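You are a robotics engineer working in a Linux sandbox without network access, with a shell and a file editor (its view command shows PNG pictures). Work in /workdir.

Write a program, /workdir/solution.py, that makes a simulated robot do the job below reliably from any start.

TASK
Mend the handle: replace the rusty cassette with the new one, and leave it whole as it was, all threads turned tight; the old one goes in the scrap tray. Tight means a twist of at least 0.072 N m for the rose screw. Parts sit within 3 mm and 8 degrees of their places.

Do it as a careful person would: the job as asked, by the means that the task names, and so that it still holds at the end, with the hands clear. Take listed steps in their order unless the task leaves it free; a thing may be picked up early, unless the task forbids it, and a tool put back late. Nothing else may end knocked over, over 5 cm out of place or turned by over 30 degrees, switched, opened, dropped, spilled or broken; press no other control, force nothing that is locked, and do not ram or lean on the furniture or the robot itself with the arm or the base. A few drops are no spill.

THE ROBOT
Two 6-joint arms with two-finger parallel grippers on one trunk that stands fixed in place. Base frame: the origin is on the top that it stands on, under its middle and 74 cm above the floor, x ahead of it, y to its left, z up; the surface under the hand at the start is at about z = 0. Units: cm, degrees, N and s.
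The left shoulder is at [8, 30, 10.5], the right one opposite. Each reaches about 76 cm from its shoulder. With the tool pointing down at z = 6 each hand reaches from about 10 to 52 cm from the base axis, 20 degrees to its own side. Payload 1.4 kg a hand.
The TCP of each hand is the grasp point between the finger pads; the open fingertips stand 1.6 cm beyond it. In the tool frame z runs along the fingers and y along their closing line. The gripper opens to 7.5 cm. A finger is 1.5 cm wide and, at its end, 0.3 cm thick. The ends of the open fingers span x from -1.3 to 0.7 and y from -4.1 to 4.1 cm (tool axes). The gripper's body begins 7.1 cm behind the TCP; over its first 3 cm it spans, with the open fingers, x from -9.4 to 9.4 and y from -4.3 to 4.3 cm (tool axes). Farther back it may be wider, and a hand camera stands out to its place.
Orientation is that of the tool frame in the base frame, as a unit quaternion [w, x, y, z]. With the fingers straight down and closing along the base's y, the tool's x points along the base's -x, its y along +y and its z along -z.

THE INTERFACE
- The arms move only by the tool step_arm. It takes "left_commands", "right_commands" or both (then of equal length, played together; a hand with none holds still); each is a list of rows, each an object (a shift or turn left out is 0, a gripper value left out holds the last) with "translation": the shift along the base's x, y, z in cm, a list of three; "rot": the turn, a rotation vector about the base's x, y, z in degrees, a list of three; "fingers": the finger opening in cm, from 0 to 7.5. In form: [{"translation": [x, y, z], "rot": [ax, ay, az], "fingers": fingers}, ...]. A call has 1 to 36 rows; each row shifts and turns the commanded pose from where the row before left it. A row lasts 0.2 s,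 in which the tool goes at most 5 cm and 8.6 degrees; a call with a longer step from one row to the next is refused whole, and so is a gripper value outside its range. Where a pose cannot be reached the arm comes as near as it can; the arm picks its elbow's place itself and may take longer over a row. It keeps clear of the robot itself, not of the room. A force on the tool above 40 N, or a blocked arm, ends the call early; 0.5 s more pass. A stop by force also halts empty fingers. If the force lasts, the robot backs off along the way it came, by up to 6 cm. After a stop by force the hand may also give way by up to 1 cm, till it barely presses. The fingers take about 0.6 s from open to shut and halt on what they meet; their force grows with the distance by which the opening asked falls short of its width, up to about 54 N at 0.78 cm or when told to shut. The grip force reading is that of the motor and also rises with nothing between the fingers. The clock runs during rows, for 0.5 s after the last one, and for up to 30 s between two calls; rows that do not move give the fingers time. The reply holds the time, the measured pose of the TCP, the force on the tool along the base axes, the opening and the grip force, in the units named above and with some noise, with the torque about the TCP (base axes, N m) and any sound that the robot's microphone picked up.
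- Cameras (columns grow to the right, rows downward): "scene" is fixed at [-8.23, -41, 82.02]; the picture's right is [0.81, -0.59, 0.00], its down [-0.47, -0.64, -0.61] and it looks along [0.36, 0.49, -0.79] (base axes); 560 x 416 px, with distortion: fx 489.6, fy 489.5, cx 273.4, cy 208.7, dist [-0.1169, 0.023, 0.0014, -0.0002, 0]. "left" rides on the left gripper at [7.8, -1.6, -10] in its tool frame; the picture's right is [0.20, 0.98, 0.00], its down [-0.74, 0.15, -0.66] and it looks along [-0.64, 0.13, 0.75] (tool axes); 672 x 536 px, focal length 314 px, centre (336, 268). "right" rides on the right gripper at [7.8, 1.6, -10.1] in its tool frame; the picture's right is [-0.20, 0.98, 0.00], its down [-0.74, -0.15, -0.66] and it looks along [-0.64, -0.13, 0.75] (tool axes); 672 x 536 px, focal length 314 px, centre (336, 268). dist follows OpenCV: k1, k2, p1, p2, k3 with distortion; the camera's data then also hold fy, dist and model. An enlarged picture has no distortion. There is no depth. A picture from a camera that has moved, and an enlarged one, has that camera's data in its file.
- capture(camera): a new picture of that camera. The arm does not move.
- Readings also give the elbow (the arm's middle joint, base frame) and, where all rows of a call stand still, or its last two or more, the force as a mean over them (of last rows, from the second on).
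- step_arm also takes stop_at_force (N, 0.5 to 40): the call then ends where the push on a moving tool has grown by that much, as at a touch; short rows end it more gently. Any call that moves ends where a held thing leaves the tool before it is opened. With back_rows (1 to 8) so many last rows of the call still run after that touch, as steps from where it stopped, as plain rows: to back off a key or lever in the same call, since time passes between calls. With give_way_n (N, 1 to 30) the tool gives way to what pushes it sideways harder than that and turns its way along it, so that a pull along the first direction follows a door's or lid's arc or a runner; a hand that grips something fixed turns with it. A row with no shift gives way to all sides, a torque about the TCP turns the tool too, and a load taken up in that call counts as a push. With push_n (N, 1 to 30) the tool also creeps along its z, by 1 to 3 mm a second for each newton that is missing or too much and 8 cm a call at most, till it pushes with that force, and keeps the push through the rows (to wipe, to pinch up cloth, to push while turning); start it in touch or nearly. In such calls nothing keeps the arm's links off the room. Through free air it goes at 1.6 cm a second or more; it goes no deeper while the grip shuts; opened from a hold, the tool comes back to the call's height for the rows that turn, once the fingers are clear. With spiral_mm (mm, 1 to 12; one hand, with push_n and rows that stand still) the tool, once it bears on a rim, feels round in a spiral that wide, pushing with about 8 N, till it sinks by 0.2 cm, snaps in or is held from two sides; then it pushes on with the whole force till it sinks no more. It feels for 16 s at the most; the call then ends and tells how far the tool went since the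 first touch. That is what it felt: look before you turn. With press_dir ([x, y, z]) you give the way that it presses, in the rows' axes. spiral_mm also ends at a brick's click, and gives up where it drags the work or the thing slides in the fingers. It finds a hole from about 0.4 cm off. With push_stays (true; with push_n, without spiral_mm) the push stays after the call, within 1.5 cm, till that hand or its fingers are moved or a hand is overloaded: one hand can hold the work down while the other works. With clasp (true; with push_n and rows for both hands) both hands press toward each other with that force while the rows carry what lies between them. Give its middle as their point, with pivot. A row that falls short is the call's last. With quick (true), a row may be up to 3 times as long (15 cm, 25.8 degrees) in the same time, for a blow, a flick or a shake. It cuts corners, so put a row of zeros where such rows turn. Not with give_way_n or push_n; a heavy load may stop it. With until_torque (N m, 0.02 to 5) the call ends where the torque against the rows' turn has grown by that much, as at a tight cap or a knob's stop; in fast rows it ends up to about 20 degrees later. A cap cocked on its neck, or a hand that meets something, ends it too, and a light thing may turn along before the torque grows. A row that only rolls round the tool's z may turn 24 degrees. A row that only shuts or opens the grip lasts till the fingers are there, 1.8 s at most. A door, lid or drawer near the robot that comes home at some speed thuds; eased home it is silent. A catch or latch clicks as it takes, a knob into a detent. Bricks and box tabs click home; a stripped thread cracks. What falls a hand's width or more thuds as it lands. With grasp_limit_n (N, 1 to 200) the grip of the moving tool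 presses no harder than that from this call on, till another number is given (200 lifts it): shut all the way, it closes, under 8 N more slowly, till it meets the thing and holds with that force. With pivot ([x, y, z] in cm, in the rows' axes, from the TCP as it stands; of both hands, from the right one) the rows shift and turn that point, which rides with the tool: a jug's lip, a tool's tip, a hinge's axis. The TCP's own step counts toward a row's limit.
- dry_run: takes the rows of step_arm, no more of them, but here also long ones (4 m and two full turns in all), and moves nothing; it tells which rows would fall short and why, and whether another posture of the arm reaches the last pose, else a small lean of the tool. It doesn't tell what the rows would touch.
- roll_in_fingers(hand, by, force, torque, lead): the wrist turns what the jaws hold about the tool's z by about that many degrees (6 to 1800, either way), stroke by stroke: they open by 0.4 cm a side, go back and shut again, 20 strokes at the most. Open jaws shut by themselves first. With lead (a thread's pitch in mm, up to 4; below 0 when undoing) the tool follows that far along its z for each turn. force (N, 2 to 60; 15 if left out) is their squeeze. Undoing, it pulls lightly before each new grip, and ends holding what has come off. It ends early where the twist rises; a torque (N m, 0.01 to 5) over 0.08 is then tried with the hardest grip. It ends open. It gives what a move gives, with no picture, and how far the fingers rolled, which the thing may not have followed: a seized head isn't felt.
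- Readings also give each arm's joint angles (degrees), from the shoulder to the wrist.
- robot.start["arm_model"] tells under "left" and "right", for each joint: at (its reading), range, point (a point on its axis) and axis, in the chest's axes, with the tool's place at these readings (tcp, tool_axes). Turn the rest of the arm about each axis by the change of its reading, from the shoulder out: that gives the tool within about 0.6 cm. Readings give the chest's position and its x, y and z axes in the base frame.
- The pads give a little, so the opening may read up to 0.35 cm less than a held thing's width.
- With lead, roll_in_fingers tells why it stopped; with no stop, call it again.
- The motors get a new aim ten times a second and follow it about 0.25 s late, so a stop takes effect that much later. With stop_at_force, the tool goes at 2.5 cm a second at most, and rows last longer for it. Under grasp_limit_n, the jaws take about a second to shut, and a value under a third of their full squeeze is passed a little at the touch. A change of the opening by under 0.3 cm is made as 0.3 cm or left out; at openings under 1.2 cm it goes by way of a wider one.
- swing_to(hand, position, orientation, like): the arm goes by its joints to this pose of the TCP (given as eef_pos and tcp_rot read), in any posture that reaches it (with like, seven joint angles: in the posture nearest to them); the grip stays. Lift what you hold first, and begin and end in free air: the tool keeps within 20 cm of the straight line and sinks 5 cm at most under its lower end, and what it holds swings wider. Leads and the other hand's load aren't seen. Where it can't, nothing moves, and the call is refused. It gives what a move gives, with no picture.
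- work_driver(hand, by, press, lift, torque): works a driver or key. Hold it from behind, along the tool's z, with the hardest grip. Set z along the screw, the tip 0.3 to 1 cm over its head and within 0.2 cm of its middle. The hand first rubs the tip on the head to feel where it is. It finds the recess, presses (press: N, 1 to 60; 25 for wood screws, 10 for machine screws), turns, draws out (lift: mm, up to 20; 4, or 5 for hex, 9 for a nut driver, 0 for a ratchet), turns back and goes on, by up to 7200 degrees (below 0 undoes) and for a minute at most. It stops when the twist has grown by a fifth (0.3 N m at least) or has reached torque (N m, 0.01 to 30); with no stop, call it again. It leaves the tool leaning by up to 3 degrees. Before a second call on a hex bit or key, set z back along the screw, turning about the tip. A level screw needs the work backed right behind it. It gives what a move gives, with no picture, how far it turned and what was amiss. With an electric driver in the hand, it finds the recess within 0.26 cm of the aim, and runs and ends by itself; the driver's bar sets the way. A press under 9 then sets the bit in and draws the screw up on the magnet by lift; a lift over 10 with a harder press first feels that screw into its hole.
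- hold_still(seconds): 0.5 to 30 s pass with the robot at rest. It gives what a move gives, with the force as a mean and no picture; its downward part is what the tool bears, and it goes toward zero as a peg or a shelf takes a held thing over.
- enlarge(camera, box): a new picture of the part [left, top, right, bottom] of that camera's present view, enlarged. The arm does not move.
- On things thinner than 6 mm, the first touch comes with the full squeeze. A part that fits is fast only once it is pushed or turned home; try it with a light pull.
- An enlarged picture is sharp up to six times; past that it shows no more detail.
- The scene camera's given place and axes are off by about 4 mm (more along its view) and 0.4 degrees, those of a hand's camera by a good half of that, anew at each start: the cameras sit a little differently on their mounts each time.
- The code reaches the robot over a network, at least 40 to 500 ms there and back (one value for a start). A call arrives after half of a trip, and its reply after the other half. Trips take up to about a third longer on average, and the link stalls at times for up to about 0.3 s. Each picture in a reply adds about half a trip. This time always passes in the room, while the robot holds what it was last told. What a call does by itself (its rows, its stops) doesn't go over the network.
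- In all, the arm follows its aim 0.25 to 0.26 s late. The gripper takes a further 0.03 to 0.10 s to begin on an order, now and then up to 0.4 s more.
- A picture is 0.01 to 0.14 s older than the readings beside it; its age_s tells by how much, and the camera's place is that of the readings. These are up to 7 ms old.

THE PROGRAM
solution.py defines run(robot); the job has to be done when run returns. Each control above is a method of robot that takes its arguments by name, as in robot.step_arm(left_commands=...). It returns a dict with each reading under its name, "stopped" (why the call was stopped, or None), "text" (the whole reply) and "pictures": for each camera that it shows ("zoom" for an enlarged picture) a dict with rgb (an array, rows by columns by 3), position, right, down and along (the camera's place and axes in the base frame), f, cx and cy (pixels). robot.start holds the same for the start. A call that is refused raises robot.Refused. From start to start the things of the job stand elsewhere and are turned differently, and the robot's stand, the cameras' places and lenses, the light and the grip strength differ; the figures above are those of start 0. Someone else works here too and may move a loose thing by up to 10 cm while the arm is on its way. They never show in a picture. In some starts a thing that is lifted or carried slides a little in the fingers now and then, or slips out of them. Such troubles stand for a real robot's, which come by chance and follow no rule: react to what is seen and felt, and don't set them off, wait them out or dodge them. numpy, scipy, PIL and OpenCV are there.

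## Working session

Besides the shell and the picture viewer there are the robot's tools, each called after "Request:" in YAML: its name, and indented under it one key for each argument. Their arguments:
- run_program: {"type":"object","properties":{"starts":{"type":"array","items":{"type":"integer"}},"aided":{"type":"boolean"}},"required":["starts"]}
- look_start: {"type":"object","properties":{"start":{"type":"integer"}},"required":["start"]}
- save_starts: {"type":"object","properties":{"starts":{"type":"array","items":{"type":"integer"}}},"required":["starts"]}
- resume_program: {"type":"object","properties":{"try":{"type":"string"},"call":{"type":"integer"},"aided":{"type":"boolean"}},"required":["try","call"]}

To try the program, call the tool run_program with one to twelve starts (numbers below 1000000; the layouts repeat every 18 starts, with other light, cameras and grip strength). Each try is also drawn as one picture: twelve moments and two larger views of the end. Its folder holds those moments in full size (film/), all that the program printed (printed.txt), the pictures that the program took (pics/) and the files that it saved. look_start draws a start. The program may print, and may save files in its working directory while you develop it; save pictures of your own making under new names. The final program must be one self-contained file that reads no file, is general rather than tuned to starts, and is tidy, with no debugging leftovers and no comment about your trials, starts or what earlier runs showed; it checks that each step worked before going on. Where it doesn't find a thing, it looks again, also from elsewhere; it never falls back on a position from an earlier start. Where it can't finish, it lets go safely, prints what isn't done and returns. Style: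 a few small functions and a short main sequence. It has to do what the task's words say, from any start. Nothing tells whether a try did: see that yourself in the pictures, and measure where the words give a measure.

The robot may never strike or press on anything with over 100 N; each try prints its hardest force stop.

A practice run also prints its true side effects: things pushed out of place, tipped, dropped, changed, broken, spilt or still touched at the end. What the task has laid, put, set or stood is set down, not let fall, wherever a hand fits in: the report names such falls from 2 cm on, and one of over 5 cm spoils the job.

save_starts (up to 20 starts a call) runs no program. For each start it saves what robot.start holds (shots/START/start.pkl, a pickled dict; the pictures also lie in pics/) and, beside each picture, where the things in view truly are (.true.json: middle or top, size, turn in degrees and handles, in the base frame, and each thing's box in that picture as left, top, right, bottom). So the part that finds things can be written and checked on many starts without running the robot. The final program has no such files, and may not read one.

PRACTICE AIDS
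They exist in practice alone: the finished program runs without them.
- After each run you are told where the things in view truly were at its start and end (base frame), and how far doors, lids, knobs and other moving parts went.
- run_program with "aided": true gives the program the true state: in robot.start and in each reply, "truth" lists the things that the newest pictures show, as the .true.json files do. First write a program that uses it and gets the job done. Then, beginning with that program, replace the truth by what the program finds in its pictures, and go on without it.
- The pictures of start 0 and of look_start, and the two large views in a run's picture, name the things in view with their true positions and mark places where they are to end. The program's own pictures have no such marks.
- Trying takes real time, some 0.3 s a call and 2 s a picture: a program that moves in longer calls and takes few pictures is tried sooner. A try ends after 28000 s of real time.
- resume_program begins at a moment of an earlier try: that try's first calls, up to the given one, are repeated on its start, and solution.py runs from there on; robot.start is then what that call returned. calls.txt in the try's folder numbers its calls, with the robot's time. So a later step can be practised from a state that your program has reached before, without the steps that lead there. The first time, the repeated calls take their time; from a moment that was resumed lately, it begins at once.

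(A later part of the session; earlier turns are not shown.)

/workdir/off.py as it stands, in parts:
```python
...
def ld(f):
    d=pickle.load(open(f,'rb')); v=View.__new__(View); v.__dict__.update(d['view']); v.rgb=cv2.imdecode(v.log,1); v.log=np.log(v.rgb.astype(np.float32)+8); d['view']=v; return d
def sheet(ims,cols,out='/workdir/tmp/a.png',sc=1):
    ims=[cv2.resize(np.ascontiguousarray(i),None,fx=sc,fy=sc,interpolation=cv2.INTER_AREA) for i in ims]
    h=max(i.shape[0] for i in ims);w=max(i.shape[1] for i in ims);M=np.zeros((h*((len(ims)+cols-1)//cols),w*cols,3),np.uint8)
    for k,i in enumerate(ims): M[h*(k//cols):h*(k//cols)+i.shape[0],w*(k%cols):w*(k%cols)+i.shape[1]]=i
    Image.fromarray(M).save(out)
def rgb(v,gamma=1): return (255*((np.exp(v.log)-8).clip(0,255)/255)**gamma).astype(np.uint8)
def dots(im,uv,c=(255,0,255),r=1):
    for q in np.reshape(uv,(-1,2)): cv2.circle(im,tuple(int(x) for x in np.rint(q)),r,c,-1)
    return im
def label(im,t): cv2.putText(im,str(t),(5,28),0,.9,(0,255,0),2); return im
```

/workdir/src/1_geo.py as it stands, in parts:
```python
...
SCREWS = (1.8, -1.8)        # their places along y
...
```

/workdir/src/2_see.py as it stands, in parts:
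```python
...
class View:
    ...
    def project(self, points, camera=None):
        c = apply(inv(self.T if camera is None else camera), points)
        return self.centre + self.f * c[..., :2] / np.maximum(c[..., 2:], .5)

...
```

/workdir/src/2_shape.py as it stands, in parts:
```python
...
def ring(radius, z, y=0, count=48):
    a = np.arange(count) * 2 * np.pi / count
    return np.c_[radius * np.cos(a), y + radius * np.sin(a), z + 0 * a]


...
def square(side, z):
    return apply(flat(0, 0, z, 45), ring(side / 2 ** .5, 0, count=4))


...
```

```bash
cd /workdir; cat src/4_job.py
```

```text
# ---------------------------------------------------------------- the things

# Table, door, latch, tabs, screw stand and spindle.
FIXED = [(np.eye(4), *solid) for solid in [
    (0, 0, 0, 0, 200, 0), (-7, 7, -6, 15, 0, DOOR_TOP), (-1.5, 1.5, -7.6, -6, 0, 3), (-9.4, 9.4, 3, 6, 0, 1),
    (7.5, 14.5, -15.5, -12.5, .3, 1.9), (-.4, .4, -.4, .4, 0, SPINDLE_TOP)]]
FINGER = np.array([[x, thick * side, z] for x, thick, z in [
    (.6, .35, 1.6), (-.6, .35, 1.6), (.7, .6, 0), (-1.3, .5, .4), (1, 1.2, -1.5), (-2.5, 1, -1), (2, 2.5, -4),
    (-3, 2.5, -4)] for side in (0, 1)])
BODY = grid(np.linspace(-4.5, 9.4, 15), np.linspace(-4.3, 4.3, 9), [-7.1])
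CAGE, NARROW, WIDE = 1, 1.45, 3   # openings round a screw: guiding it, clear of it, and clear of it when it leans
PARKING = [(4, 7), (-4, 7)]
HANDOVER = [(0, 12.2), (4, 12), (-4, 12), (4, 7), (-4, 7)]
PLAY_OPEN = 1.4             # the fingers come round a part with so much to spare


def near(A, B, period, within=.3):
    """Whether two poses are the same, to so much on the spindle and twice that elsewhere."""
    return (norm((A - B)[:3, 3]) < within * (1 if on_spindle(B) else 3)
            and abs(wrap(yaw_of(A) - yaw_of(B), period)) < (8 if on_spindle(B) else 16))


def hand_points(opening):
    finger = FINGER + [0, opening / 2, 0]
    return np.r_[finger, finger * [1, -1, 1], BODY]


def clear(points, solids, margin=.25):
    return not any(((outside(apply(inv(T), points), *box) < radius + margin) & (points[:, 2] < top + .05)).any()
                   for T, *box, radius, top in solids)


def way_out(T):
    """How far a part at T has to go straight up to be free."""
    return SPINDLE_TOP + .4 - T[2, 3] if on_spindle(T) else 3


def grasp(part, yaw, lean):
    """The tool's pose in the part's frame."""
    return pose([0, 0, part.tip + .55 * np.sin(np.radians(lean))], down(yaw, lean)) @ pose([0, 0, -TIP])


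def spots(places, z, yaws=range(0, 360, 30)):
    return [flat(x, y, z, yaw) for x, y in places for yaw in yaws]


# ---------------------------------------------------------------- the work

class Job:
    def __init__(self, robot):
        self.robot = robot
        self.hands = [Hand(robot, side) for side in ("left", "right")]
        self.hand = None        # the one at work
        self.held = None        # the held part's pose in the tool's frame
        *self.parts, self.tray = handle_parts()
        self.lever, self.cover, self.plate, self.rusty, self.new = self.parts
        for part in self.parts[:4]:
            part.T = part.mounted()[0]
        self.origin = None      # of the door's frame

    # ---- hands

    def use(self, hand):
        if self.hand not in (None, hand):
            self.go_home()
        self.hand = hand

    def go_home(self):
        hand, self.hand = self.hand, None
        hand.travel(hand.true(hand.home, hand.joints(hand.home)), fingers=7.5)

    def look_at(self, point, turn=0, short=2):
        """Takes the hand to where its camera looks down on the point."""
        hand = self.hand
        towards = np.r_[min(point[0], 12), point[1]] - hand.base[:2]
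        spot = hand.base[:2] + unit(towards) * np.clip(norm(towards) - short, 15, 44)
        hand.travel(pose([*spot, 15], down(heading(towards) + turn, 8)))

    # ---- finding things

    def survey(self):
        """Finds the door, and lets each hand learn its errors by it."""
        scene = View(self.robot.start["pictures"]["scene"])
        self.origin = match_door(scene, grid(np.arange(15, 45, .7), np.arange(-35, 25, .7), [0], [0]))[:3, 3]
        print("door", self.origin, true_things("rose cover"))  #DEV
        for hand in self.hands:
            hand.origin = self.origin
            self.use(hand)
            seen = 0
            for turn, short in ((0, 4), (45, 2), (-45, 2), (20, 8), (-20, 0), (0, 10)):
                self.look_at([0, 4.5], turn, short)
                if hand.sight_door(first=not seen):
                    seen += 1
                    if seen == 1:
                        hand.sight_tip(1), hand.sight_tip(-1)
                if seen == 3:
                    break
            if not seen:
                raise Failed(f"the {hand.side} hand does not see the door")

    def close_look(self, part, T, reach=1):
        """The part's pose near T by an enlarged picture, or None."""
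        view = self.hand.zoom(apply(T, np.concatenate(part.bodies)), reach + .3)
        found = part.measure(view, T, reach)
        report(self, part, view, T, found)  #DEV
        return found

    def spot(self, part):
        """Looks for the part from where the hand is. Tells whether it was found."""
        others = [other.T[:3, 3] for other in self.parts if other is not part and other.T is not None]
        yaw = 0 if part.T is None else yaw_of(part.T)
        view = self.hand.look()
        report(self, part, view, None, None)  #DEV
        for T in part.likely(view, resting(part, self.origin, yaw)):
            T = self.close_look(part, T, 1.2)
            if T is not None and min(norm(others - T[:3, 3], axis=1)) > .5:
                part.T = T
                return True
        return False

    def find(self, part):
        """Looks for the part where it was or seems to be, then all over the table."""
        scene = View(self.robot.capture(camera="scene")["pictures"]["scene"])
        scene.T = pose(-self.origin) @ scene.T
        hints = [T[:2, 3] for T in (part.T, next(part.likely(scene, resting(part, self.origin)), None)) if T is not None]
        table = grid([16, 28, 40], np.arange(-40, 40, 14)) - self.origin[:2]
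        for point in hints + sorted(table, key=lambda point: norm(point - (hints + [0])[0])):
            self.use(min(self.hands, key=lambda hand: norm(point - hand.base[:2]) - 12 * (hand is self.hand)))
            self.look_at(point)
            self.hand.sight_door()
            if self.spot(part):
                return
        raise Failed(f"the {part.name} cannot be found")

    def locate(self, part):
        T = self.close_look(part, part.T)
        if T is None:
            raise Failed("it is not where it was")
        part.T = T

    def see_held(self, part):
        """Notes how the part truly sits in the fingers."""
        T = self.close_look(part, self.hand.tool @ self.held)
        if T is not None:
            self.held = inv(self.hand.tool) @ T

    # ---- planning

    def solids(self, but):
        pole = (pose(-self.origin), 0, 0, 0, 0, 5.5, 99)
        walls = [] if self.tray.T is None else [(self.tray.T, *box, .1, self.tray.height) for box in (
            (-6, 6, 5, 5), (-6, 6, -5, -5), (6, 6, -5, 5), (-6, -6, -5, 5))]
        return FIXED + [pole] + walls + [part.solid() for part in self.parts if part is not but and part.T is not None]

    def usable(self, hand, part, T, G):
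        """Whether the hand, with the grasp G, can take the part up from T or leave it there."""
        tool = T @ G
        return (clear(apply(tool, hand_points(2 * part.radius + PLAY_OPEN)), self.solids(part))
                and hand.reaches(tool) and hand.reaches(raised(tool, way_out(T))))

    def plans(self, part, T, places):
        """The hands and grasps that can take a part from T to one of the places, the easiest first."""
        for lean in (0, 7, 14, 21):
            ways = [(hand, grasp(part, yaw, lean)) for hand in self.hands for yaw in part.yaws]
            for hand, G in sorted(ways, key=lambda way: way[0].effort(T @ way[1]) + min(
                    way[0].effort(place @ way[1]) for place in places)):
                if self.usable(hand, part, T, G) and any(self.usable(hand, part, place, G) for place in places):
                    yield hand, G

    def stops(self, part, places):
        """The places, and then spots on the door from which a new grip takes the part to one of them."""
        if places:
            yield places
            for spot in self.free(part, spots(HANDOVER, DOOR_TOP, range(0, 180, 30))):
                if next(self.plans(part, spot, places), None):
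                    yield [spot, spot @ flat(0, 0, 0, 180)]

    def choose_grasp(self, part, places):
        for goals in self.stops(part, places):
            for way in self.plans(part, part.T, goals):
                return way
        raise Failed("no hand can take it where it has to go")

    def choose_place(self, part, places):
        G = inv(self.held)
        for goals in self.stops(part, places):
            for place in sorted(goals, key=lambda place: self.hand.effort(place @ G)):
                if self.usable(self.hand, part, place, G):
                    return place
        raise Failed("the hand cannot put it down anywhere")

    def free(self, part, places):
        body = part.band(-9, 0, .4) - [0, 0, .8]
        return [place for place in places if clear(apply(place, body), self.solids(part)[len(FIXED):], .6)]

    # ---- moving parts

    def bring(self, part, places):
        """Takes the part to one of the places(), through whatever happens to it on the way."""
        for _ in range(10):
            try:
                if self.held is None:
                    if any(near(part.T, place, part.period) for place in places()):
                        return
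                    self.pick(part, places())
                if self.held is not None:
                    self.put(part, self.choose_place(part, places()))
            except Failed as trouble:
                print(f"The {part.name}: {trouble}.")
                self.recover(part)
        raise Failed(f"the {part.name} could not be moved")

    def holds(self, part):
        return self.held is not None and abs(self.hand.width - 2 * part.radius) < .5

    def recover(self, part):
        """Comes straight up, and looks for the part unless it is still in the fingers."""
        hand = self.hand
        hand.step([{}] * 4)
        if not self.holds(part):
            self.held = None
            hand.grip(min(7.5, 2 * part.radius + PLAY_OPEN))
        hand.move(hand.within_reach(raised(hand.tool, max(0, 11 - hand.tool[2, 3]))), speed=.8)
        if self.held is None:
            self.find(part)

    def pick(self, part, places):
        """Takes the part up, unless it turns out to lie otherwise than was planned for."""
        hand, G = self.choose_grasp(part, places)
        print("PLAN", part.name, hand.side, "yaw", round(yaw_of(part.T @ G)), "lean", round(180 - tilt_of(G)), TRUTH.get("t"), "call", TRUTH.get("n"))  #DEV
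        self.use(hand)
        hand.travel(raised(part.T @ G, way_out(part.T)), fingers=min(7.5, 2 * part.radius + PLAY_OPEN))
        hand.sight_door()
        expected = part.T
        self.locate(part)
        if not near(part.T, expected, part.period, .4):
            return
        goal = part.T @ G
        hand.settle(raised(goal, min(way_out(part.T), part.height + .3)), .12)
        self.lower(goal, .3)
        hand.settle(goal)
        hand.grip(0)
        print("   gripped", hand.width, hand.force, (inv(goal) @ hand.tool)[:3, 3])  #DEV
        self.held = inv(G)
        if not self.holds(part):
            raise Failed("it is not between the fingers")
        if not hand.move(raised(goal, way_out(part.T)), speed=.8) or not self.holds(part):
            raise Failed("it did not come up")
        print("   lifted", hand.width, hand.force, (inv(raised(goal, way_out(part.T))) @ hand.tool)[:3, 3])  #DEV

    def lower(self, goal, slack, beyond=0):
        """Goes down to the goal. A stop on the way may be the joints' friction, so it tries again."""
        for force in (8, 8, 12):
            self.hand.move(raised(goal, -beyond), speed=.4, stop_at_force=force)
            print("   lowered", self.hand.force, (self.hand.tool - goal)[:3, 3], rotvec(self.hand.tool[:3, :3] @ goal[:3, :3].T))  #DEV
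            if (self.hand.tool - goal)[2, 3] < slack:
                return
        raise Failed("something is in the way down")

    def put(self, part, place):
        hand = self.hand
        print("   to", place[:3, 3], round(yaw_of(place)), "yaw", round(yaw_of(place @ inv(self.held))), TRUTH.get("t"), "call", TRUTH.get("n"))  #DEV
        hand.travel(raised(place, way_out(place) + .5) @ inv(self.held))
        hand.sight_door()
        if part is self.rusty and place[2, 3] < DOOR_TOP:
            self.check_tray()
        self.see_held(part)
        goal = place @ inv(self.held)
        if not self.holds(part) or not self.usable(hand, part, place, inv(self.held)):
            raise Failed("it has slid in the fingers")
        hand.settle(raised(goal, way_out(place) - .1 if on_spindle(place) else 2), .05)
        self.lower(goal, .25 if on_spindle(place) and not part.snaps else .8, beyond=.2)
        if part.snaps and on_spindle(place):
            self.snap_home(goal)
        else:
            hand.move(raised(goal, max(0, (hand.tool - goal)[2, 3])))
        part.T, self.held = place, None
        hand.grip(min(7.5, 2 * part.radius + PLAY_OPEN))
        hand.move(raised(goal, way_out(place)))
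        self.locate(part)

    def check_tray(self):
        """Makes sure that the tray is still under the hand."""
        expected = self.tray.T
        found = self.close_look(self.tray, expected)
        if found is not None:
            self.tray.T = found
        elif not self.spot(self.tray):
            self.find(self.tray)
        if not near(self.tray.T, expected, 180):
            raise Failed("the tray has moved")

    def snap_home(self, goal):
        """Presses harder and harder till the part is heard to snap."""
        hand = self.hand
        hand.heard = ""
        for depth in np.arange(1, 3, .3):
            pressed = hand.move(raised(goal, -depth), speed=.2)
            print("   pressed", hand.force, (hand.tool - goal)[:3, 3], hand.width)  #DEV
            if "snap" in hand.heard or not pressed:
                break
        hand.move(raised(hand.tool, .1))
        if "snap" not in hand.heard:
            raise Failed("it does not snap home")

    # ---- screws

    def choose_stroke(self, y):
        """Takes the hand that can turn farthest at the screw. Gives the yaws of its stroke to the left."""
        def stroke(hand):
            runs = groupby(range(-88, 89, 8), lambda yaw: hand.reaches(at_screw(y * 1.4, yaw, PLATE_TOP + 1.3)))
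            return max((list(run) for reached, run in runs if reached), key=len, default=[])

        self.use(max(self.hands, key=lambda hand: len(stroke(hand)) + 2 * (hand is self.hand)))
        yaws = stroke(self.hand)
        if len(yaws) < 4:
            raise Failed("no hand reaches the screws")
        return steps(yaws[0], yaws[-1])

    def feel_plate(self, y, yaw):
        """Lowers the fingers round the screw. Gives the height at which they touch the plate."""
        hand = self.hand
        hand.travel(at_screw(y, yaw, SPINDLE_TOP + 1.5), fingers=WIDE)
        hand.sight_door()
        way = [hand.within_reach(at_screw(y, yaw, z)) for z in (SPINDLE_TOP + .3, 7.6)]
        hand.follow(way, speed=.5, stop_at_force=10)
        hand.settle(way[-1], .05)
        dump("screw", hand, hand.zoom([0, y, PLATE_TOP], 3.5)); screws(hand, "before")  #DEV
        hand.move(at_screw(y, yaw, PLATE_TOP + .4), speed=.3, stop_at_force=8)
        hand.move(at_screw(y, yaw, PLATE_TOP - .5), speed=.1, stop_at_force=4)
        print("   touch", hand.force, hand.tool[:3, 3])  #DEV
        if abs(hand.tool[2, 3] - TIP - PLATE_TOP) > .3:
            raise Failed("the fingers do not come down round the screw")
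        return hand.tool[2, 3] - TIP

    def stroke(self, y, yaws, z, pace=25, **options):
        """Grips the screw with the tips at height z and turns it through the yaws. Tells whether it held it."""
        hand = self.hand
        self.roll_back(y, yaws[0])
        rows = hand.rows([at_screw(y, yaws[0], z)], .8) + [{}, {"fingers": 0}]
        turn = [at_screw(y, yaw, z) for yaw in yaws[1:]]
        if pace > 8:
            hand.step(rows + hand.rows(turn, turn=pace) + [{}], quick=True)
        elif hand.step(rows + [{}]):
            hand.step(hand.rows(turn, turn=pace) + [{}], **options)
        print("    ", (hand.tool - at_screw(y, 0, z))[:3, 3], round(z, 2), hand.force, hand.twist, hand.width, TRUTH["t"])  #DEV
        return .55 < hand.width < 1

    def roll_back(self, y, yaw):
        """Lets go and turns to the yaw, above the screw and away from the spindle."""
        hand, above = self.hand, PLATE_TOP + 1.3
        yaws, goal = steps(wrap(yaw_of(hand.tool) - 90 * np.sign(y)), yaw), at_screw(y, yaw, above)
        rows = [{"fingers": max(hand.width, NARROW)}] + hand.rows([at_screw(y * 1.05, yaws[0], above)]) + [{}]
        rows += hand.rows([at_screw(y * 1.4, yaw, above) for yaw in yaws[1:]], turn=25)
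        hand.step(rows + hand.rows([goal]) + [{"fingers": NARROW}], quick=True)
        print("  | back", (hand.tool - goal)[:3, 3], hand.force, end="")  #DEV
        if norm((hand.tool - goal)[:3, 3]) > .2:
            hand.settle(goal, .1)

    def spin(self, y, yaws, level, out, turns):
        """Turns a screw that stands out by so many turns. After a missed grip it starts from square on."""
        way, misses = np.sign(yaws[-1] - yaws[0]), 0
        while turns > 0:
            stroke = yaws[np.argmax(abs(yaws) < 52):] if out < .3 or misses else yaws
            if self.stroke(y, stroke, level + np.clip(PITCH * out, 0, .3)):
                turns, out, misses = turns - np.ptp(stroke) / 360, out + way * np.ptp(stroke) / 360, 0
            elif (misses := misses + 1) > 2:
                raise Failed("the fingers have lost the screw")

    def leave_screw(self, y, yaws):
        self.roll_back(y, square_on(yaws))
        way = [self.hand.within_reach(at_screw(y * 1.4, square_on(yaws), z)) for z in (7, 10)]
        self.hand.follow(way, stop_at_force=15)
        dump("screwed", self.hand, self.hand.look()); screws(self.hand, "after", True)  #DEV

    def stand_up(self, y, yaws, z):
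        """Rights a loose screw from two sides without squeezing it, so that it sinks into its thread."""
        hand, way = self.hand, steps(square_on(yaws), yaws[abs(yaws).argmax()])
        rows = hand.rows([at_screw(y, way[0], z)]) + [{}, {"fingers": CAGE}, {}, {}, {"fingers": 2.5}]
        rows += hand.rows([at_screw(y * 1.4, yaw, z) for yaw in way])
        for out, opening in ((1.26, 2), (1.12, 1.5), (1, CAGE)):
            rows += hand.rows([at_screw(y * out, way[-1], z)]) + [{}, {"fingers": opening}]
        hand.step(rows + [{}, {}], stop_at_force=20)

    def undo(self, y, turns=THREAD + 1.1):
        yaws = self.choose_stroke(y)
        print("SCREW", y, self.hand.side, yaws[0], yaws[-1], TRUTH.get("t"), "call", TRUTH.get("n"))  #DEV
        self.spin(y, yaws, self.feel_plate(y, square_on(yaws)), 0, turns)
        self.leave_screw(y, yaws)

    def tighten(self, y):
        """Stands the loose screw up in its thread, runs it down, and turns on till the fingers slip."""
        yaws = self.choose_stroke(y)[::-1]
        print("SCREW", y, self.hand.side, yaws[0], yaws[-1], TRUTH.get("t"), "call", TRUTH.get("n"))  #DEV
        level = self.feel_plate(y, square_on(yaws))
        self.stand_up(y, yaws, level + .3)
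        screws(self.hand, "stood")  #DEV
        self.spin(y, yaws, level, THREAD - .3, THREAD - 1)
        firm, stops = yaws[np.argmax(abs(yaws) < 52):], 0
        for _ in range(int(4 * 360 / np.ptp(firm))):
            held = self.stroke(y, firm, level + .05, pace=8, until_torque=1.6 * TIGHT)
            stops = stops + 1 if held and self.hand.stopped else 0
            screws(self.hand, f"stops {stops}", True)  #DEV
            if stops == 2:
                break
        else:
            raise Failed("the screw does not get tight")
        self.stroke(y, firm[:4], level + .05, pace=5)
        self.leave_screw(y, yaws)


def square_on(yaws):
    return np.clip(0, yaws.min() + 12, yaws.max() - 12)


def steps(a, b):
    return np.linspace(a, b, int(abs(b - a) / 24) + 2)


def at_screw(y, yaw, z):
    """The tool with its tips at height z round a screw. At yaw 0 the fingers' slim side faces the spindle."""
    return pose([0, y, z + TIP], down(90 * np.sign(y) + yaw))


def run(robot):
    robot = Spy(robot)  #DEV
    job = Job(robot)
    STATE["job"] = job  #DEV
    job.survey()
    job.find(job.new)
    job.find(job.tray)
    job.bring(job.lever, lambda: [flat(-5.3 * np.sign(job.new.T[0, 3]), -7.6, .8)])
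    job.bring(job.cover, lambda: job.free(job.cover, spots(PARKING, DOOR_TOP, [0])))
    for y in SCREWS:
        job.undo(y)
    job.bring(job.plate, lambda: job.free(job.plate, spots(PARKING, DOOR_TOP, [0])))
    job.bring(job.rusty, lambda: [job.tray.T @ spot for spot in spots([(0, 0)], .4)])
    job.bring(job.new, job.new.mounted)
    job.bring(job.plate, job.plate.mounted)
    for y in SCREWS:
        job.tighten(y)
    job.bring(job.cover, job.cover.mounted)
    job.bring(job.lever, job.lever.mounted)
    job.go_home()
```

```bash
cd /workdir; cat src/dev.py x2.py off.py t.py; ls; ls runs | tail -30; ls runs/028_start6 | head -80
```

```text
import pickle, copy, time
np.set_printoptions(precision=2, suppress=True, linewidth=200)
import builtins
def print(*a, **k):
    if "OFFLINE" in globals(): return builtins.print(*a, **k)
    with open("log.txt", "a") as f: builtins.print(*a, **k, file=f)
    if a and str(a[0]).startswith(("The ", "Not done", "RESULT")): builtins.print(*a, **k)
DUMPS = [0]
TRUTH = {}
def dump(name, hand, view, **more):
    DUMPS[0] += 1
    v = dict(view.__dict__); v["log"] = cv2.imencode(".png", np.rint(np.exp(view.log) - 8).clip(0, 255).astype(np.uint8))[1]
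    v = {k: x for k, x in v.items() if k in ("T", "f", "centre", "size", "log", "mount")}
    pickle.dump(dict(view=v, tool=hand.tool, side=hand.side, width=hand.width, origin=hand.origin, error=hand.error, truth=TRUTH.get("now"), **more), open(f"d{DUMPS[0]:03d}_{name}.pkl", "wb"))
class Spy:
    def __init__(s, robot): s.r = robot; s.start = pickle.load(open(f'/workdir/runs/{RESUME[0]}/start.pkl', 'rb')) if RESUME else robot.start; pickle.dump(dict(s.start), open('start.pkl', 'wb')); s.Refused = robot.Refused; s.n = 0; TRUTH["start"] = robot.start.get("truth")
    def __getattr__(s, name):
        def call(**k):
            r = getattr(s.r, name)(**k); s.n += 1
            if "truth" in r and r.get("pictures"): TRUTH["now"] = r["truth"]; TRUTH.setdefault("last", {t["name"]: t for t in TRUTH["start"] or []}).update({t["name"]: t for t in r["truth"]})
            if r.get("heard"): print("   HEARD", r["heard"], "at", r.get("time_s"))
            if "time_s" in r: TRUTH["t"] = r["time_s"]
            TRUTH["n"] = s.n
            return r
        return call
def true_things(word):
    return [(t["centre"], t["yaw"], t.get("tilt")) for t in TRUTH.get("now") or [] if word in t["name"] and "centre" in t]
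STATE = {}
NAMES = {"lever": "door lever", "cover": "rose cover", "plate": "rose plate", "tray": "scrap tray"}
def spindle():
    c = [t for t in TRUTH["start"] if t["name"] == "rose cover"][0]["centre"]
    return np.array([c[0], c[1], 0])
def true_pose(name, truth=None):
    for t in truth or TRUTH.get("now") or []:
        if t["name"] == NAMES.get(name, name) and "centre" in t:
            T = flat(*(np.r_[t["centre"][:2], t["foot_top_z"][0]] - spindle()), t["yaw"] + (0 if name == "tray" else 90))
            return T @ pose([0, -4.93, 0]) if name == "lever" else T
RESUME = None   # (run folder, step)
def _checkpoints():
    depth, count = [0], [0]
    def wrap_(f):
        def g(job, *a, **k):
            if depth[0]: return f(job, *a, **k)
            count[0] += 1
            if RESUME and count[0] == 1:
                wides = {h.side: h.wide for h in job.hands}
                s = pickle.load(open(f"/workdir/runs/{RESUME[0]}/step{RESUME[1]:02d}.pkl", "rb"))
                for h, d in zip(job.hands, s["hands"]): h.__dict__.update(d)
                for p, T in zip(job.parts + [job.tray], s["parts"]): p.T = T
                job.__dict__.update(s["job"]); job.hand = None if s["hand"] is None else job.hands[s["hand"]]
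                TRUTH.update(s["truth"]); job.robot.n = TRUTH["n"]
                for h in job.hands: h.wide = wides[h.side]
            if RESUME and count[0] < RESUME[1]: return
            pickle.dump(dict(hands=[{k: v for k, v in h.__dict__.items() if k not in ("robot", "reply")} | {"wide": None} for h in job.hands], parts=[p.T for p in job.parts + [job.tray]], truth=TRUTH,
                job={k: v for k, v in job.__dict__.items() if k in ("origin", "held")}, hand=None if job.hand is None else job.hands.index(job.hand)), open(f"step{count[0]:02d}.pkl", "wb"))
            print(f"=== STEP {count[0]} {f.__name__} after call {TRUTH.get('n')} t {TRUTH.get('t')}")
            depth[0] += 1
            try: return f(job, *a, **k)
            finally: depth[0] -= 1
        return g
    for n in ("survey", "find", "bring", "undo", "tighten"): setattr(Job, n, wrap_(getattr(Job, n)))
if "OFFLINE" not in globals(): _checkpoints()
def report(job, part, view, T, found):
    true = true_pose(part.name) if TRUTH.get("start") else None
    dump("wide" if T is None else "held" if job.held is not None and part is not job.tray else "locate", job.hand, view, part=part.name, T=T, found=found, true=true)
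    if T is None: return
    show = lambda A: None if A is None else f"{A[:3, 3]} {yaw_of(A):.0f}"
    print("   see", part.name, show(T), "->", None if found is None else f"{(found - T)[:3, 3]} {rotvec(found[:3, :3] @ T[:3, :3].T).round(1)}", round(part.share, 2),
          "| err", None if found is None or true is None else f"{(found - true)[:3, 3].round(1)} {wrap(yaw_of(found) - yaw_of(true), part.period):.0f}", true_things(NAMES.get(part.name, part.name)) if found is None else "")
def screws(hand, note, pic=False):
    if not TRUTH.get("start"): return
    hand.zoom([0, 0, 5.5], 3.5)
    S = spindle()
    print(f"{note:14s}", [((np.array(t["centre"]) - S).round(2).tolist(), t["tilt"], t["foot_top_z"][0]) + ((t["yaw"],) if "screw" not in t["name"] or pic else ()) for t in TRUTH["now"] if t["name"] in ("rose screw", "rose plate", "new cassette")], hand.force)
def state(job, note):
    hand = job.hand
    hand.travel(pose([-1, 0, 12], down(0))); hand.sight_door()
    view = hand.zoom([0, 0, 6], 3.3); dump("heads", hand, view)
    S = spindle(); L = sorted([t for t in TRUTH["now"] if t["name"] == "rose screw"], key=lambda t: -t["centre"][1])
    print("STATE", note, [((np.array(t["centre"]) - S)[:2].round(1).tolist(), t["tilt"], t["foot_top_z"][0]) for t in L], [t["yaw"] for t in TRUTH["now"] if t["name"] in ("rose plate", "new cassette")])
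    return [t["foot_top_z"][0] < 3.4 and t["tilt"] < 6 for t in L]
def cycles(job):
    for k in range(4):
        ok = state(job, "mounted")
        for y, good in zip(SCREWS, ok):
            if not good:
                yaws = job.choose_stroke(y)[::-1]
                level = job.feel_plate(y, square_on(yaws))
                job.stand_up(y, yaws, level + .3); job.leave_screw(y, yaws)
        if not all(ok): state(job, "caged")
        job.bring(job.plate, lambda: job.free(job.plate, spots(PARKING, DOOR_TOP, [0])))
        job.bring(job.plate, job.plate.mounted)
    state(job, "mounted")
_t = Job.tighten
def tighten(job, y):
    if y > 0: cycles(job)
    _t(job, y)
    state(job, "tight")
Job.tighten = tighten
_run = run
def run(robot):
    try: _run(robot); print("RESULT done", TRUTH["t"])
    except Failed as e: print("RESULT failed", e, TRUTH["t"])
"""offline helpers: from off import *"""
import glob,os,sys,json
OFFLINE=1
exec(''.join(open(f).read() for f in sorted(glob.glob('/workdir/src/[1-4]_*.py')))+open('/workdir/src/dev.py').read())
from PIL import Image
def dump(*a,**k): pass
def ld(f):
    d=pickle.load(open(f,'rb')); v=View.__new__(View); v.__dict__.update(d['view']); v.rgb=cv2.imdecode(v.log,1); v.log=np.log(v.rgb.astype(np.float32)+8); d['view']=v; return d
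def sheet(ims,cols,out='/workdir/tmp/a.png',sc=1):
    ims=[cv2.resize(np.ascontiguousarray(i),None,fx=sc,fy=sc,interpolation=cv2.INTER_AREA) for i in ims]
    h=max(i.shape[0] for i in ims);w=max(i.shape[1] for i in ims);M=np.zeros((h*((len(ims)+cols-1)//cols),w*cols,3),np.uint8)
    for k,i in enumerate(ims): M[h*(k//cols):h*(k//cols)+i.shape[0],w*(k%cols):w*(k%cols)+i.shape[1]]=i
    Image.fromarray(M).save(out)
def rgb(v,gamma=1): return (255*((np.exp(v.log)-8).clip(0,255)/255)**gamma).astype(np.uint8)
def dots(im,uv,c=(255,0,255),r=1):
    for q in np.reshape(uv,(-1,2)): cv2.circle(im,tuple(int(x) for x in np.rint(q)),r,c,-1)
    return im
def label(im,t): cv2.putText(im,str(t),(5,28),0,.9,(0,255,0),2); return im
from off import *
P={p.name:p for p in handle_parts()}; ims=[]; n=0
for f in sorted(glob.glob('runs/028_start*/d*_locate.pkl')+glob.glob('runs/028_start*/d*_held.pkl')):
    d=pickle.load(open(f,'rb')); p=P[d['part']]; T,F,R=d['T'],d['found'],d['true']; n+=1
    if R is None or norm((R-T)[:3,3])>1.3: continue
    if F is None or norm((F-R)[:2,3])>.7 or (p.name not in('cover',) and abs(wrap(yaw_of(F)-yaw_of(R),p.period))>5):
        d=ld(f); v=d['view']; G=p.measure(v,T,1); print(f[9:],p.name,round(p.share,2),G is None)
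        ims.append(label(dots(rgb(v,.7),v.project(apply(p.last,p.lines(v,p.last)[0]))),f[14:-4]))
print(n,len(ims))
sheet(ims[::max(1,len(ims)//12)][:12],4,sc=.65)
__pycache__
arm.py
build.sh
cal1.py
cal2.py
cal3.py
cal4.py
dv.py
exp1.py
exp2.py
exp3.py
exp4.py
exp5.py
exp6.py
exp7.py
exp8.py
fake.py
ff.sh
kin.py
lib.py
mk.sh
mont.py
off.py
pics
r.py
runs
shots
solution.py
src
src_bak1
start0
stub.py
t.py
t2.py
tmp
vis.py
x1.py
x2.py
021_start5
022_start5
023_start5
024_start5
025_start5
026_start5
027_start0
027_start1
027_start10
027_start12
027_start13
027_start16
027_start2
027_start3
027_start4
027_start6
027_start7
027_start9
028_start1
028_start10
028_start11
028_start12
028_start14
028_start16
028_start17
028_start2
028_start5
028_start6
028_start8
028_start9
calls.txt
d001_tip.pkl
d002_tip.pkl
d003_tip.pkl
d004_tip.pkl
d005_wide.pkl
d006_locate.pkl
d007_wide.pkl
d008_wide.pkl
d009_locate.pkl
d010_locate.pkl
d011_held.pkl
d012_locate.pkl
d013_locate.pkl
d014_held.pkl
d015_locate.pkl
d016_screw.pkl
d017_screwed.pkl
d018_screw.pkl
d019_screwed.pkl
d020_locate.pkl
d021_held.pkl
d022_locate.pkl
d023_locate.pkl
d024_nodoor.pkl
d025_locate.pkl
d026_wide.pkl
d027_wide.pkl
d028_wide.pkl
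d029_wide.pkl
d030_locate.pkl
d031_held.pkl
d032_locate.pkl
d033_locate.pkl
d034_held.pkl
d035_locate.pkl
d036_locate.pkl
d037_held.pkl
d038_locate.pkl
d039_heads.pkl
d040_screw.pkl
d041_screwed.pkl
d042_heads.pkl
d043_locate.pkl
d044_held.pkl
d045_locate.pkl
d046_locate.pkl
d047_held.pkl
d048_locate.pkl
d049_heads.pkl
d050_locate.pkl
d051_held.pkl
d052_locate.pkl
d053_locate.pkl
d054_held.pkl
d055_locate.pkl
d056_heads.pkl
d057_screw.pkl
d058_screwed.pkl
d059_heads.pkl
d060_locate.pkl
d061_held.pkl
d062_held.pkl
d063_locate.pkl
d064_wide.pkl
d065_locate.pkl
d066_locate.pkl
d067_held.pkl
d068_locate.pkl
d069_wide.pkl
d070_locate.pkl
d071_locate.pkl
d072_held.pkl
d073_locate.pkl
d074_heads.pkl
d075_locate.pkl
d076_held.pkl
d077_locate.pkl
d078_locate.pkl
d079_held.pkl
```

View /workdir/start0/pics/000_scene.png

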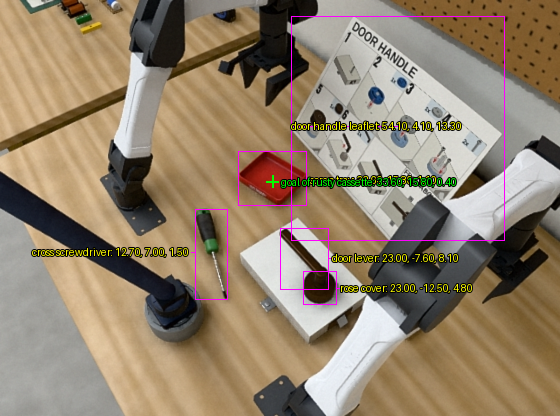

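```bash
cd /workdir; grep -n "left the tool\|thud" runs/02[78]_start*/log.txt runs/027_start*/printed.txt | cut -c1-170 | head -30; echo; sed -n '/STEP 6/,/STEP 9/p' runs/028_start8/log.txt | cut -c1-190 | head -70
```

```text
runs/028_start2/log.txt:210:   HEARD thud at 797.8
runs/028_start2/log.txt:311:   stop: stopped in row 6 (right hand): the held thing left the tool; the commanded pose  [ 0.06 -0.03 10.12]
runs/028_start6/log.txt:282:   stop: stopped in row 2 (right hand): the held thing left the tool; the commanded pose  [2.78 0.21 6.37]
runs/027_start0/printed.txt:19:   stop: stopped in row 5 (right hand): the held thing left the tool; the commanded pose  [-0.05 -0.04 12.54]
runs/027_start1/printed.txt:110:   stop: stopped in row 5 (right hand): the held thing left the tool; the commanded pose  [ -5.38 -18.07   4.95]
runs/027_start12/printed.txt:160:  | back [-0.   -0.01  0.19] [0.8 0.6 0.2]   stop: stopped in row 6 (right hand): the held thing left the tool; the commanded pose  [-0.3
runs/027_start4/printed.txt:74:  | back [0.02 0.01 0.19] [-0.3 -0.9 -0.8]   stop: stopped in row 7 (left hand): the held thing left the tool; the commanded pose i [ 0.08 
runs/027_start6/printed.txt:42:  | back [-0.16  0.04 -0.11] [0.9 0.6 0. ]   stop: stopped in row 5 (right hand): the held thing left the tool; the commanded pose  [-0.   
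runs/027_start9/printed.txt:108:   stop: stopped in row 5 (right hand): the held thing left the tool; the commanded pose  [ 0.17 -0.04  8.68]

=== STEP 6 undo after call 76 t 91.8
SCREW 1.8 right -88.0 80.0 95.9 call 77
   door right 4 of 4 0.6 [-0.02 -0.03 -0.06] [ 0.18  0.04 -0.04]
before         [([1.6, -12.3, 0.5], 0, 0.0, 86.0), ([0.0, 0.0, 4.9], 0, 4.5, -90.0), ([0.0, 1.8, 4.2], 0, 2.8), ([0.0, -1.8, 4.2], 0, 2.8)] [-0.1  0.7  0.7]
   stop: stopped in row 11 (right hand): the force on the tool changed by as much as was  [-0.04  1.82  6.64]
   touch [ 0.  -1.2  0. ] [-0.04  1.82  6.64]
  | back [ 0.11  0.04 -0.07] [ 0.   1.7 -0.3]     [0.   0.17 0.15] 5.04 [0.  0.2 4.4] 0.01 0.75 111.9
  | back [ 0.03  0.08 -0.07] [0.4 1.4 0.5]     [-0.13  0.16  0.14] 5.07 [-1.8  0.6  4.4] 0.01 0.75 118.9
  | back [-0.12  0.06 -0.11] [0.4 0.2 0.2]     [-0.02  0.14  0.22] 5.11 [-0.7  1.   5.9] -0.01 0.73 125.7
  | back [-0.08  0.12 -0.04] [1.2 1.4 0.4]     [-0.04  0.16  0.27] 5.14 [-1.9  0.4  5.5] -0.05 0.77 132.7
  | back [-0.11  0.06 -0.1 ] [0.9 1.  0.9]     [-0.1   0.15  0.25] 5.18 [-1.9  0.8  3.8] 0.01 0.75 139.6
  | back [-0.03  0.06 -0.05] [0.7 2.  0.5]     [-0.1   0.17  0.24] 5.22 [-0.7  0.4  4.3] -0.02 0.75 146.6
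  | back [-0.07  0.07  0.  ] [0.9 0.9 0. ]     [-0.12  0.17  0.26] 5.25 [0.  1.  4.8] -0.03 0.73 154.0
  | back [-0.13  0.07 -0.02] [0.5 0.1 0.6]     [ 0.01 -0.05  0.37] 5.29 [-2.2 -0.1  4.3] 0.0 0.0 160.7
  | back [-0.07  0.07 -0.03] [1.1 2.1 1. ]     [-0.06  0.18  0.22] 5.29 [-0.9  1.6  6.1] 0.0 0.75 167.5
  | back [0.   0.03 0.05] [-1.1 -0.6 -1.1]     [-0.11  0.18  0.34] 5.32 [-1.3  1.5  4.8] -0.01 0.75 174.7
  | back [-0.09  0.09  0.07] [1.  0.4 0.3]     [-0.04  0.17  0.3 ] 5.34 [0.5 1.4 5. ] -0.03 0.75 181.6
  | back [-0.18  0.11  0.03] [-0.4  0.2 -0.1]     [-0.13  0.18  0.24] 5.34 [-0.1  1.1  6.4] -0.01 0.73 189.6
  | back [-0.22  0.03  0.07] [ 0.6  0.4 -0.5]     [-0.17  0.12  0.22] 5.34 [-2.9  1.7  8.4] -0.04 0.75 199.5
  | back [ 0.03  0.06 -0.13] [-0.4 -1.6  0. ]     [-0.09  0.15  0.19] 5.34 [-1.8  1.7  7.2] -0.01 0.77 206.4
  | back [ 0.03  0.06 -0.17] [ 0.1  0.  -0.3]     [-0.11  0.11  0.16] 5.34 [0.3 0.6 5.1] -0.02 0.77 213.2
  | back [ 0.01  0.07 -0.15] [-0.7 -0.4 -0.5]     [-0.03  0.1   0.16] 5.34 [-1.   1.5  2.3] -0.03 0.77 220.1
  | back [-0.12  0.13 -0.23] [0.7 1.3 1.2]     [-0.06  0.11  0.25] 5.34 [1.  1.3 3.8] -0.03 0.77 227.6
  | back [ 0.18 -0.02  0.09] [ 0.7  0.9 -0.6]     [-0.11  0.13  0.16] 5.34 [0.  0.2 2.3] 0.03 0.77 235.9
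  | back [-0.2  -0.09 -0.02] [-1.3 -0.3 -0.6]after          [([1.6, -12.3, 0.5], 0, 0.0, 86.0), ([0.0, 0.0, 4.9], 0, 4.5, -90.0), ([0.0, 1.8, 4.7], 0, 3.3, -106.0), ([0.0, -1.8, 4.2], 0, 2.8
=== STEP 7 undo after call 133 t 242.7
SCREW -1.8 left -88.0 88.0 246.6 call 134
   door left 3 of 3 1.1 [-0.04  0.06 -0.08] [ 0.13  0.04 -0.06]
before         [([1.6, -12.3, 0.5], 0, 0.0, 86.0), ([0.0, 0.0, 4.9], 0, 4.5, -90.0), ([0.0, 1.8, 4.7], 0, 3.3), ([0.0, -1.8, 4.2], 0, 2.8)] [ 1.2 -0.7 -0.4]
   stop: stopped in row 9 (left hand): the force on the tool changed by as much as was as [-0.11 -1.65  6.77]
   touch [-0.7  0.1 -0.8] [-0.11 -1.65  6.77]
  | back [-0.07 -0.1  -0.03] [ 0.3 -1.1  0.4]     [-0.09 -0.1  -0.14] 5.17 [-1.2  0.8 -0.1] -0.02 0.77 265.6
  | back [-0.02 -0.22  0.05] [-0.1 -0.9  0.1]     [-0.15 -0.05  0.02] 5.2 [ 0.5 -1.5  2.2] -0.01 0.73 273.1
  | back [-0.09 -0.06 -0.04] [-1.  -0.9 -0.5]     [-0.11 -0.06  0.06] 5.24 [ 0.7 -0.9  2. ] 0.03 0.75 279.9
  | back [-0.04 -0.1   0.01] [ 0.5 -0.5  0.6]     [-0.12 -0.04 -0.03] 5.28 [-1.5  0.1 -0.5] 0.02 0.73 286.6
  | back [-0.02 -0.06 -0.12] [ 1.1 -2.4  1.2]     [-0.16 -0.05  0.01] 5.32 [ 0.7 -3.2  2.8] -0.03 0.73 293.4
  | back [-0.1  -0.09 -0.06] [ 0.7 -0.5 -0.2]     [-0.11 -0.04 -0.13] 5.36 [ 0.3 -1.9  0. ] -0.03 0.77 300.2
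  | back [ 0.02 -0.1  -0.05] [-0.7 -1.3  0.9]     [-0.17 -0.01 -0.03] 5.4 [-0.7 -2.8  0.9] 0.02 0.73 306.9
  | back [ 0.03 -0.04 -0.02] [ 0.3 -1.2  0.2]     [-0.16 -0.02  0.04] 5.44 [ 0.9 -1.2  2.3] -0.02 0.75 313.5
  | back [-0.05 -0.08 -0.06] [-0.2 -2.6  0.6]     [-0.01 -0.04 -0.03] 5.47 [ 0.3 -2.2  0.9] 0.02 0.75 320.2
  | back [-0.07 -0.07 -0.05] [ 0.7 -1.6  1.3]     [-0.07 -0.08 -0.06] 5.47 [ 1.3 -1.3  1.2] 0.0 0.77 327.0
  | back [-0.04 -0.05  0.05] [ 0.8 -2.2  0.6]     [-0.12 -0.02 -0.05] 5.47 [-0.4 -2.6  1.8] -0.01 0.77 333.7
  | back [ 0.06 -0.07 -0.  ] [ 0.  -1.3  0.7]     [-0.15 -0.06  0.06] 5.47 [ 0.9 -1.9  1.9] -0.02 0.75 340.5
  | back [-0.02 -0.05  0.02] [-0.7 -1.3  1.4]     [-0.13  0.02 -0.02] 5.47 [-1.6  0.4  0.4] 0.03 0.77 347.2
  | back [-0.07 -0.07  0.04] [ 0.2 -1.8  0.1]     [-0.11 -0.03 -0.02] 5.47 [ 0.2 -1.5  1.5] -0.01 0.77 353.9
  | back [-0.11 -0.06  0.04] [-0.3 -0.5  0.6]     [-0.06 -0.05  0.04] 5.47 [ 1.  -1.8 -0.7] 0.0 0.77 360.5
  | back [-0.07 -0.09  0.04] [-0.5 -1.1  1.2]     [-0.08 -0.09 -0.03] 5.47 [-1.5  0.9 -0.4] 0.0 0.77 367.6
  | back [ 0.01  0.05 -0.02] [ 0.1 -2.   0.8]after          [([1.6, -12.3, 0.5], 0, 0.0, 86.0), ([0.0, 0.0, 4.9], 0, 4.5, -90.0), ([0.0, 1.8, 4.7], 0, 3.3, -106.0), ([0.0, -1.8, 4.7], 0, 3.3
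=== STEP 8 bring after call 181 t 372.3
PLAN plate left yaw -45 lean 0 372.3 call 181
   door left 4 of 4 2.5 [0.1  0.04 0.04] [ 0.02 -0.07  0.08]
   see plate [0.  0.  4.5] 0 -> [ 0.   -0.    0.03] [0.2 0.2 0.2] 0.88 | err [ 0. -0.  0.] 0 
   lowered [ 0.2 -0.6  0.2] [0.01 0.11 0.03] [0.33 0.39 0.09]
   gripped 4.84 [-0.26 -0.28  0.69] [-0.08 -0.07 -0.07]
   stop: stopped in row 2 (left hand): the force on the tool passed its limit at 40 N (th [-0.35 -0.12  6.79]
The plate: it did not come up.
   door left 4 of 4 1.1 [-0.    0.06 -0.07] [ 0.17  0.01 -0.05]
   see plate [-0.15 -0.1   3.5 ] 0 -> None 0.4 | err None [([28.0, -2.5, 4.9], -90.0, 0)]
   see plate [ 1.6  -1.15  3.5 ] 0 -> None 0.43 | err None [([28.0, -2.5, 4.9], -90.0, 0)]
   see plate [-1.9  2.   3.5] 0 -> None 0.12 | err None [([28.0, -2.5, 4.9], -90.0, 0)]
   door left 2 of 2 10.7 [ 0.77 -0.54  0.09] [-0.66 -0.25  0.09]
   see plate [ 5.8 15.3  0. ] 0 -> None 0.09 | err None [([28.0, -2.5, 4.9], -90.0, 0)]
   see plate [-1.55 15.3   0.  ] 0 -> None 0.06 | err None [([28.0, -2.5, 4.9], -90.0, 0)]
   see plate [ 7.2 13.2  0. ] 0 -> None 0.1 | err None [([28.0, -2.5, 4.9], -90.0, 0)]
   door left 4 of 4 0.8 [-0.03  0.   -0.01] [ 0.06  0.01 -0.16]
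   see plate [ 0.2  -0.45  3.5 ] 0 -> None 0.37 | err None [([28.0, -2.5, 4.9], -90.0, 0)]
   see plate [1.95 0.6  3.5 ] 0 -> None 0.15 | err None [([28.0, -2.5, 4.9], -90.0, 0)]
   see plate [-0.85  1.65  3.5 ] 0 -> None 0.26 | err None [([28.0, -2.5, 4.9], -90.0, 0)]
   door right 4 of 4 0.5 [ 0.04 -0.    0.02] [ 0.16 -0.04 -0.02]
   see plate [ 0.2  -0.45  3.5 ] 0 -> None 0.42 | err None [([28.0, -2.5, 4.9], -90.0, 0)]
```

```bash
cd /workdir; sed -n '/STEP 6/,$p' runs/028_start11/log.txt | cut -c1-220 | head -30; cat runs/028_start11/printed.txt | cut -c1-200 | tail; python3 - <<'E'
from off import *
ims=[]
for f in ['runs/028_start11','runs/028_start8','runs/028_start6']:
    for g in sorted(glob.glob(f+'/d*_screw.pkl'))[:2]+sorted(glob.glob(f+'/d*_heads.pkl'))[:2]:
        d=ld(g); v=d['view']; im=rgb(v,.8)
        for y in SCREWS: dots(im,v.project(ring(.43,5.7,y,16)))
        dots(im,v.project(square(.8,8.5)),(0,255,255),2)
        ims.append(label(im,g[14:-4]))
sheet(ims,3,sc=.7)
E
```

```text
=== STEP 6 undo after call 71 t 119.9
SCREW 1.8 right -88.0 80.0 125.0 call 72
   door right 3 of 3 0.8 [-0.07  0.01 -0.02] [0.05 0.1  0.05]
before         [([-9.2, -13.2, 0.5], 0, 0.0, 123.0), ([0.0, 0.0, 4.9], 0, 4.5, -90.0), ([0.0, 1.8, 4.2], 0, 2.8), ([0.0, -1.8, 4.2], 0, 2.8)] [ 0.6 -0.2  0. ]
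   stop: stopped in row 9 (right hand): the force on the tool changed by as much as was a [-0.01  1.77  6.84]
   touch [-0.9 -0.2 -0.1] [-0.01  1.77  6.84]
  | back [ 0.09 -0.05 -0.09] [-0.1  0.7 -0.6]     [0.52 0.31 0.31] 5.24 [0.9 1.5 7.6] 0.0 0.0 148.8
  | back [ 0.11 -0.05 -0.11] [-0.2  0.4  0.9]     [0.39 0.4  0.32] 5.24 [0.  1.7 6.5] -0.02 0.0 155.3
  | back [ 0.06 -0.01 -0.09] [1.3 1.4 0.4]     [0.45 0.43 0.32] 5.24 [0.4 1.1 6.1] -0.01 0.0 162.0
RESULT failed the fingers have lost the screw 162.0
RESULT failed the fingers have lost the screw 162.0
```

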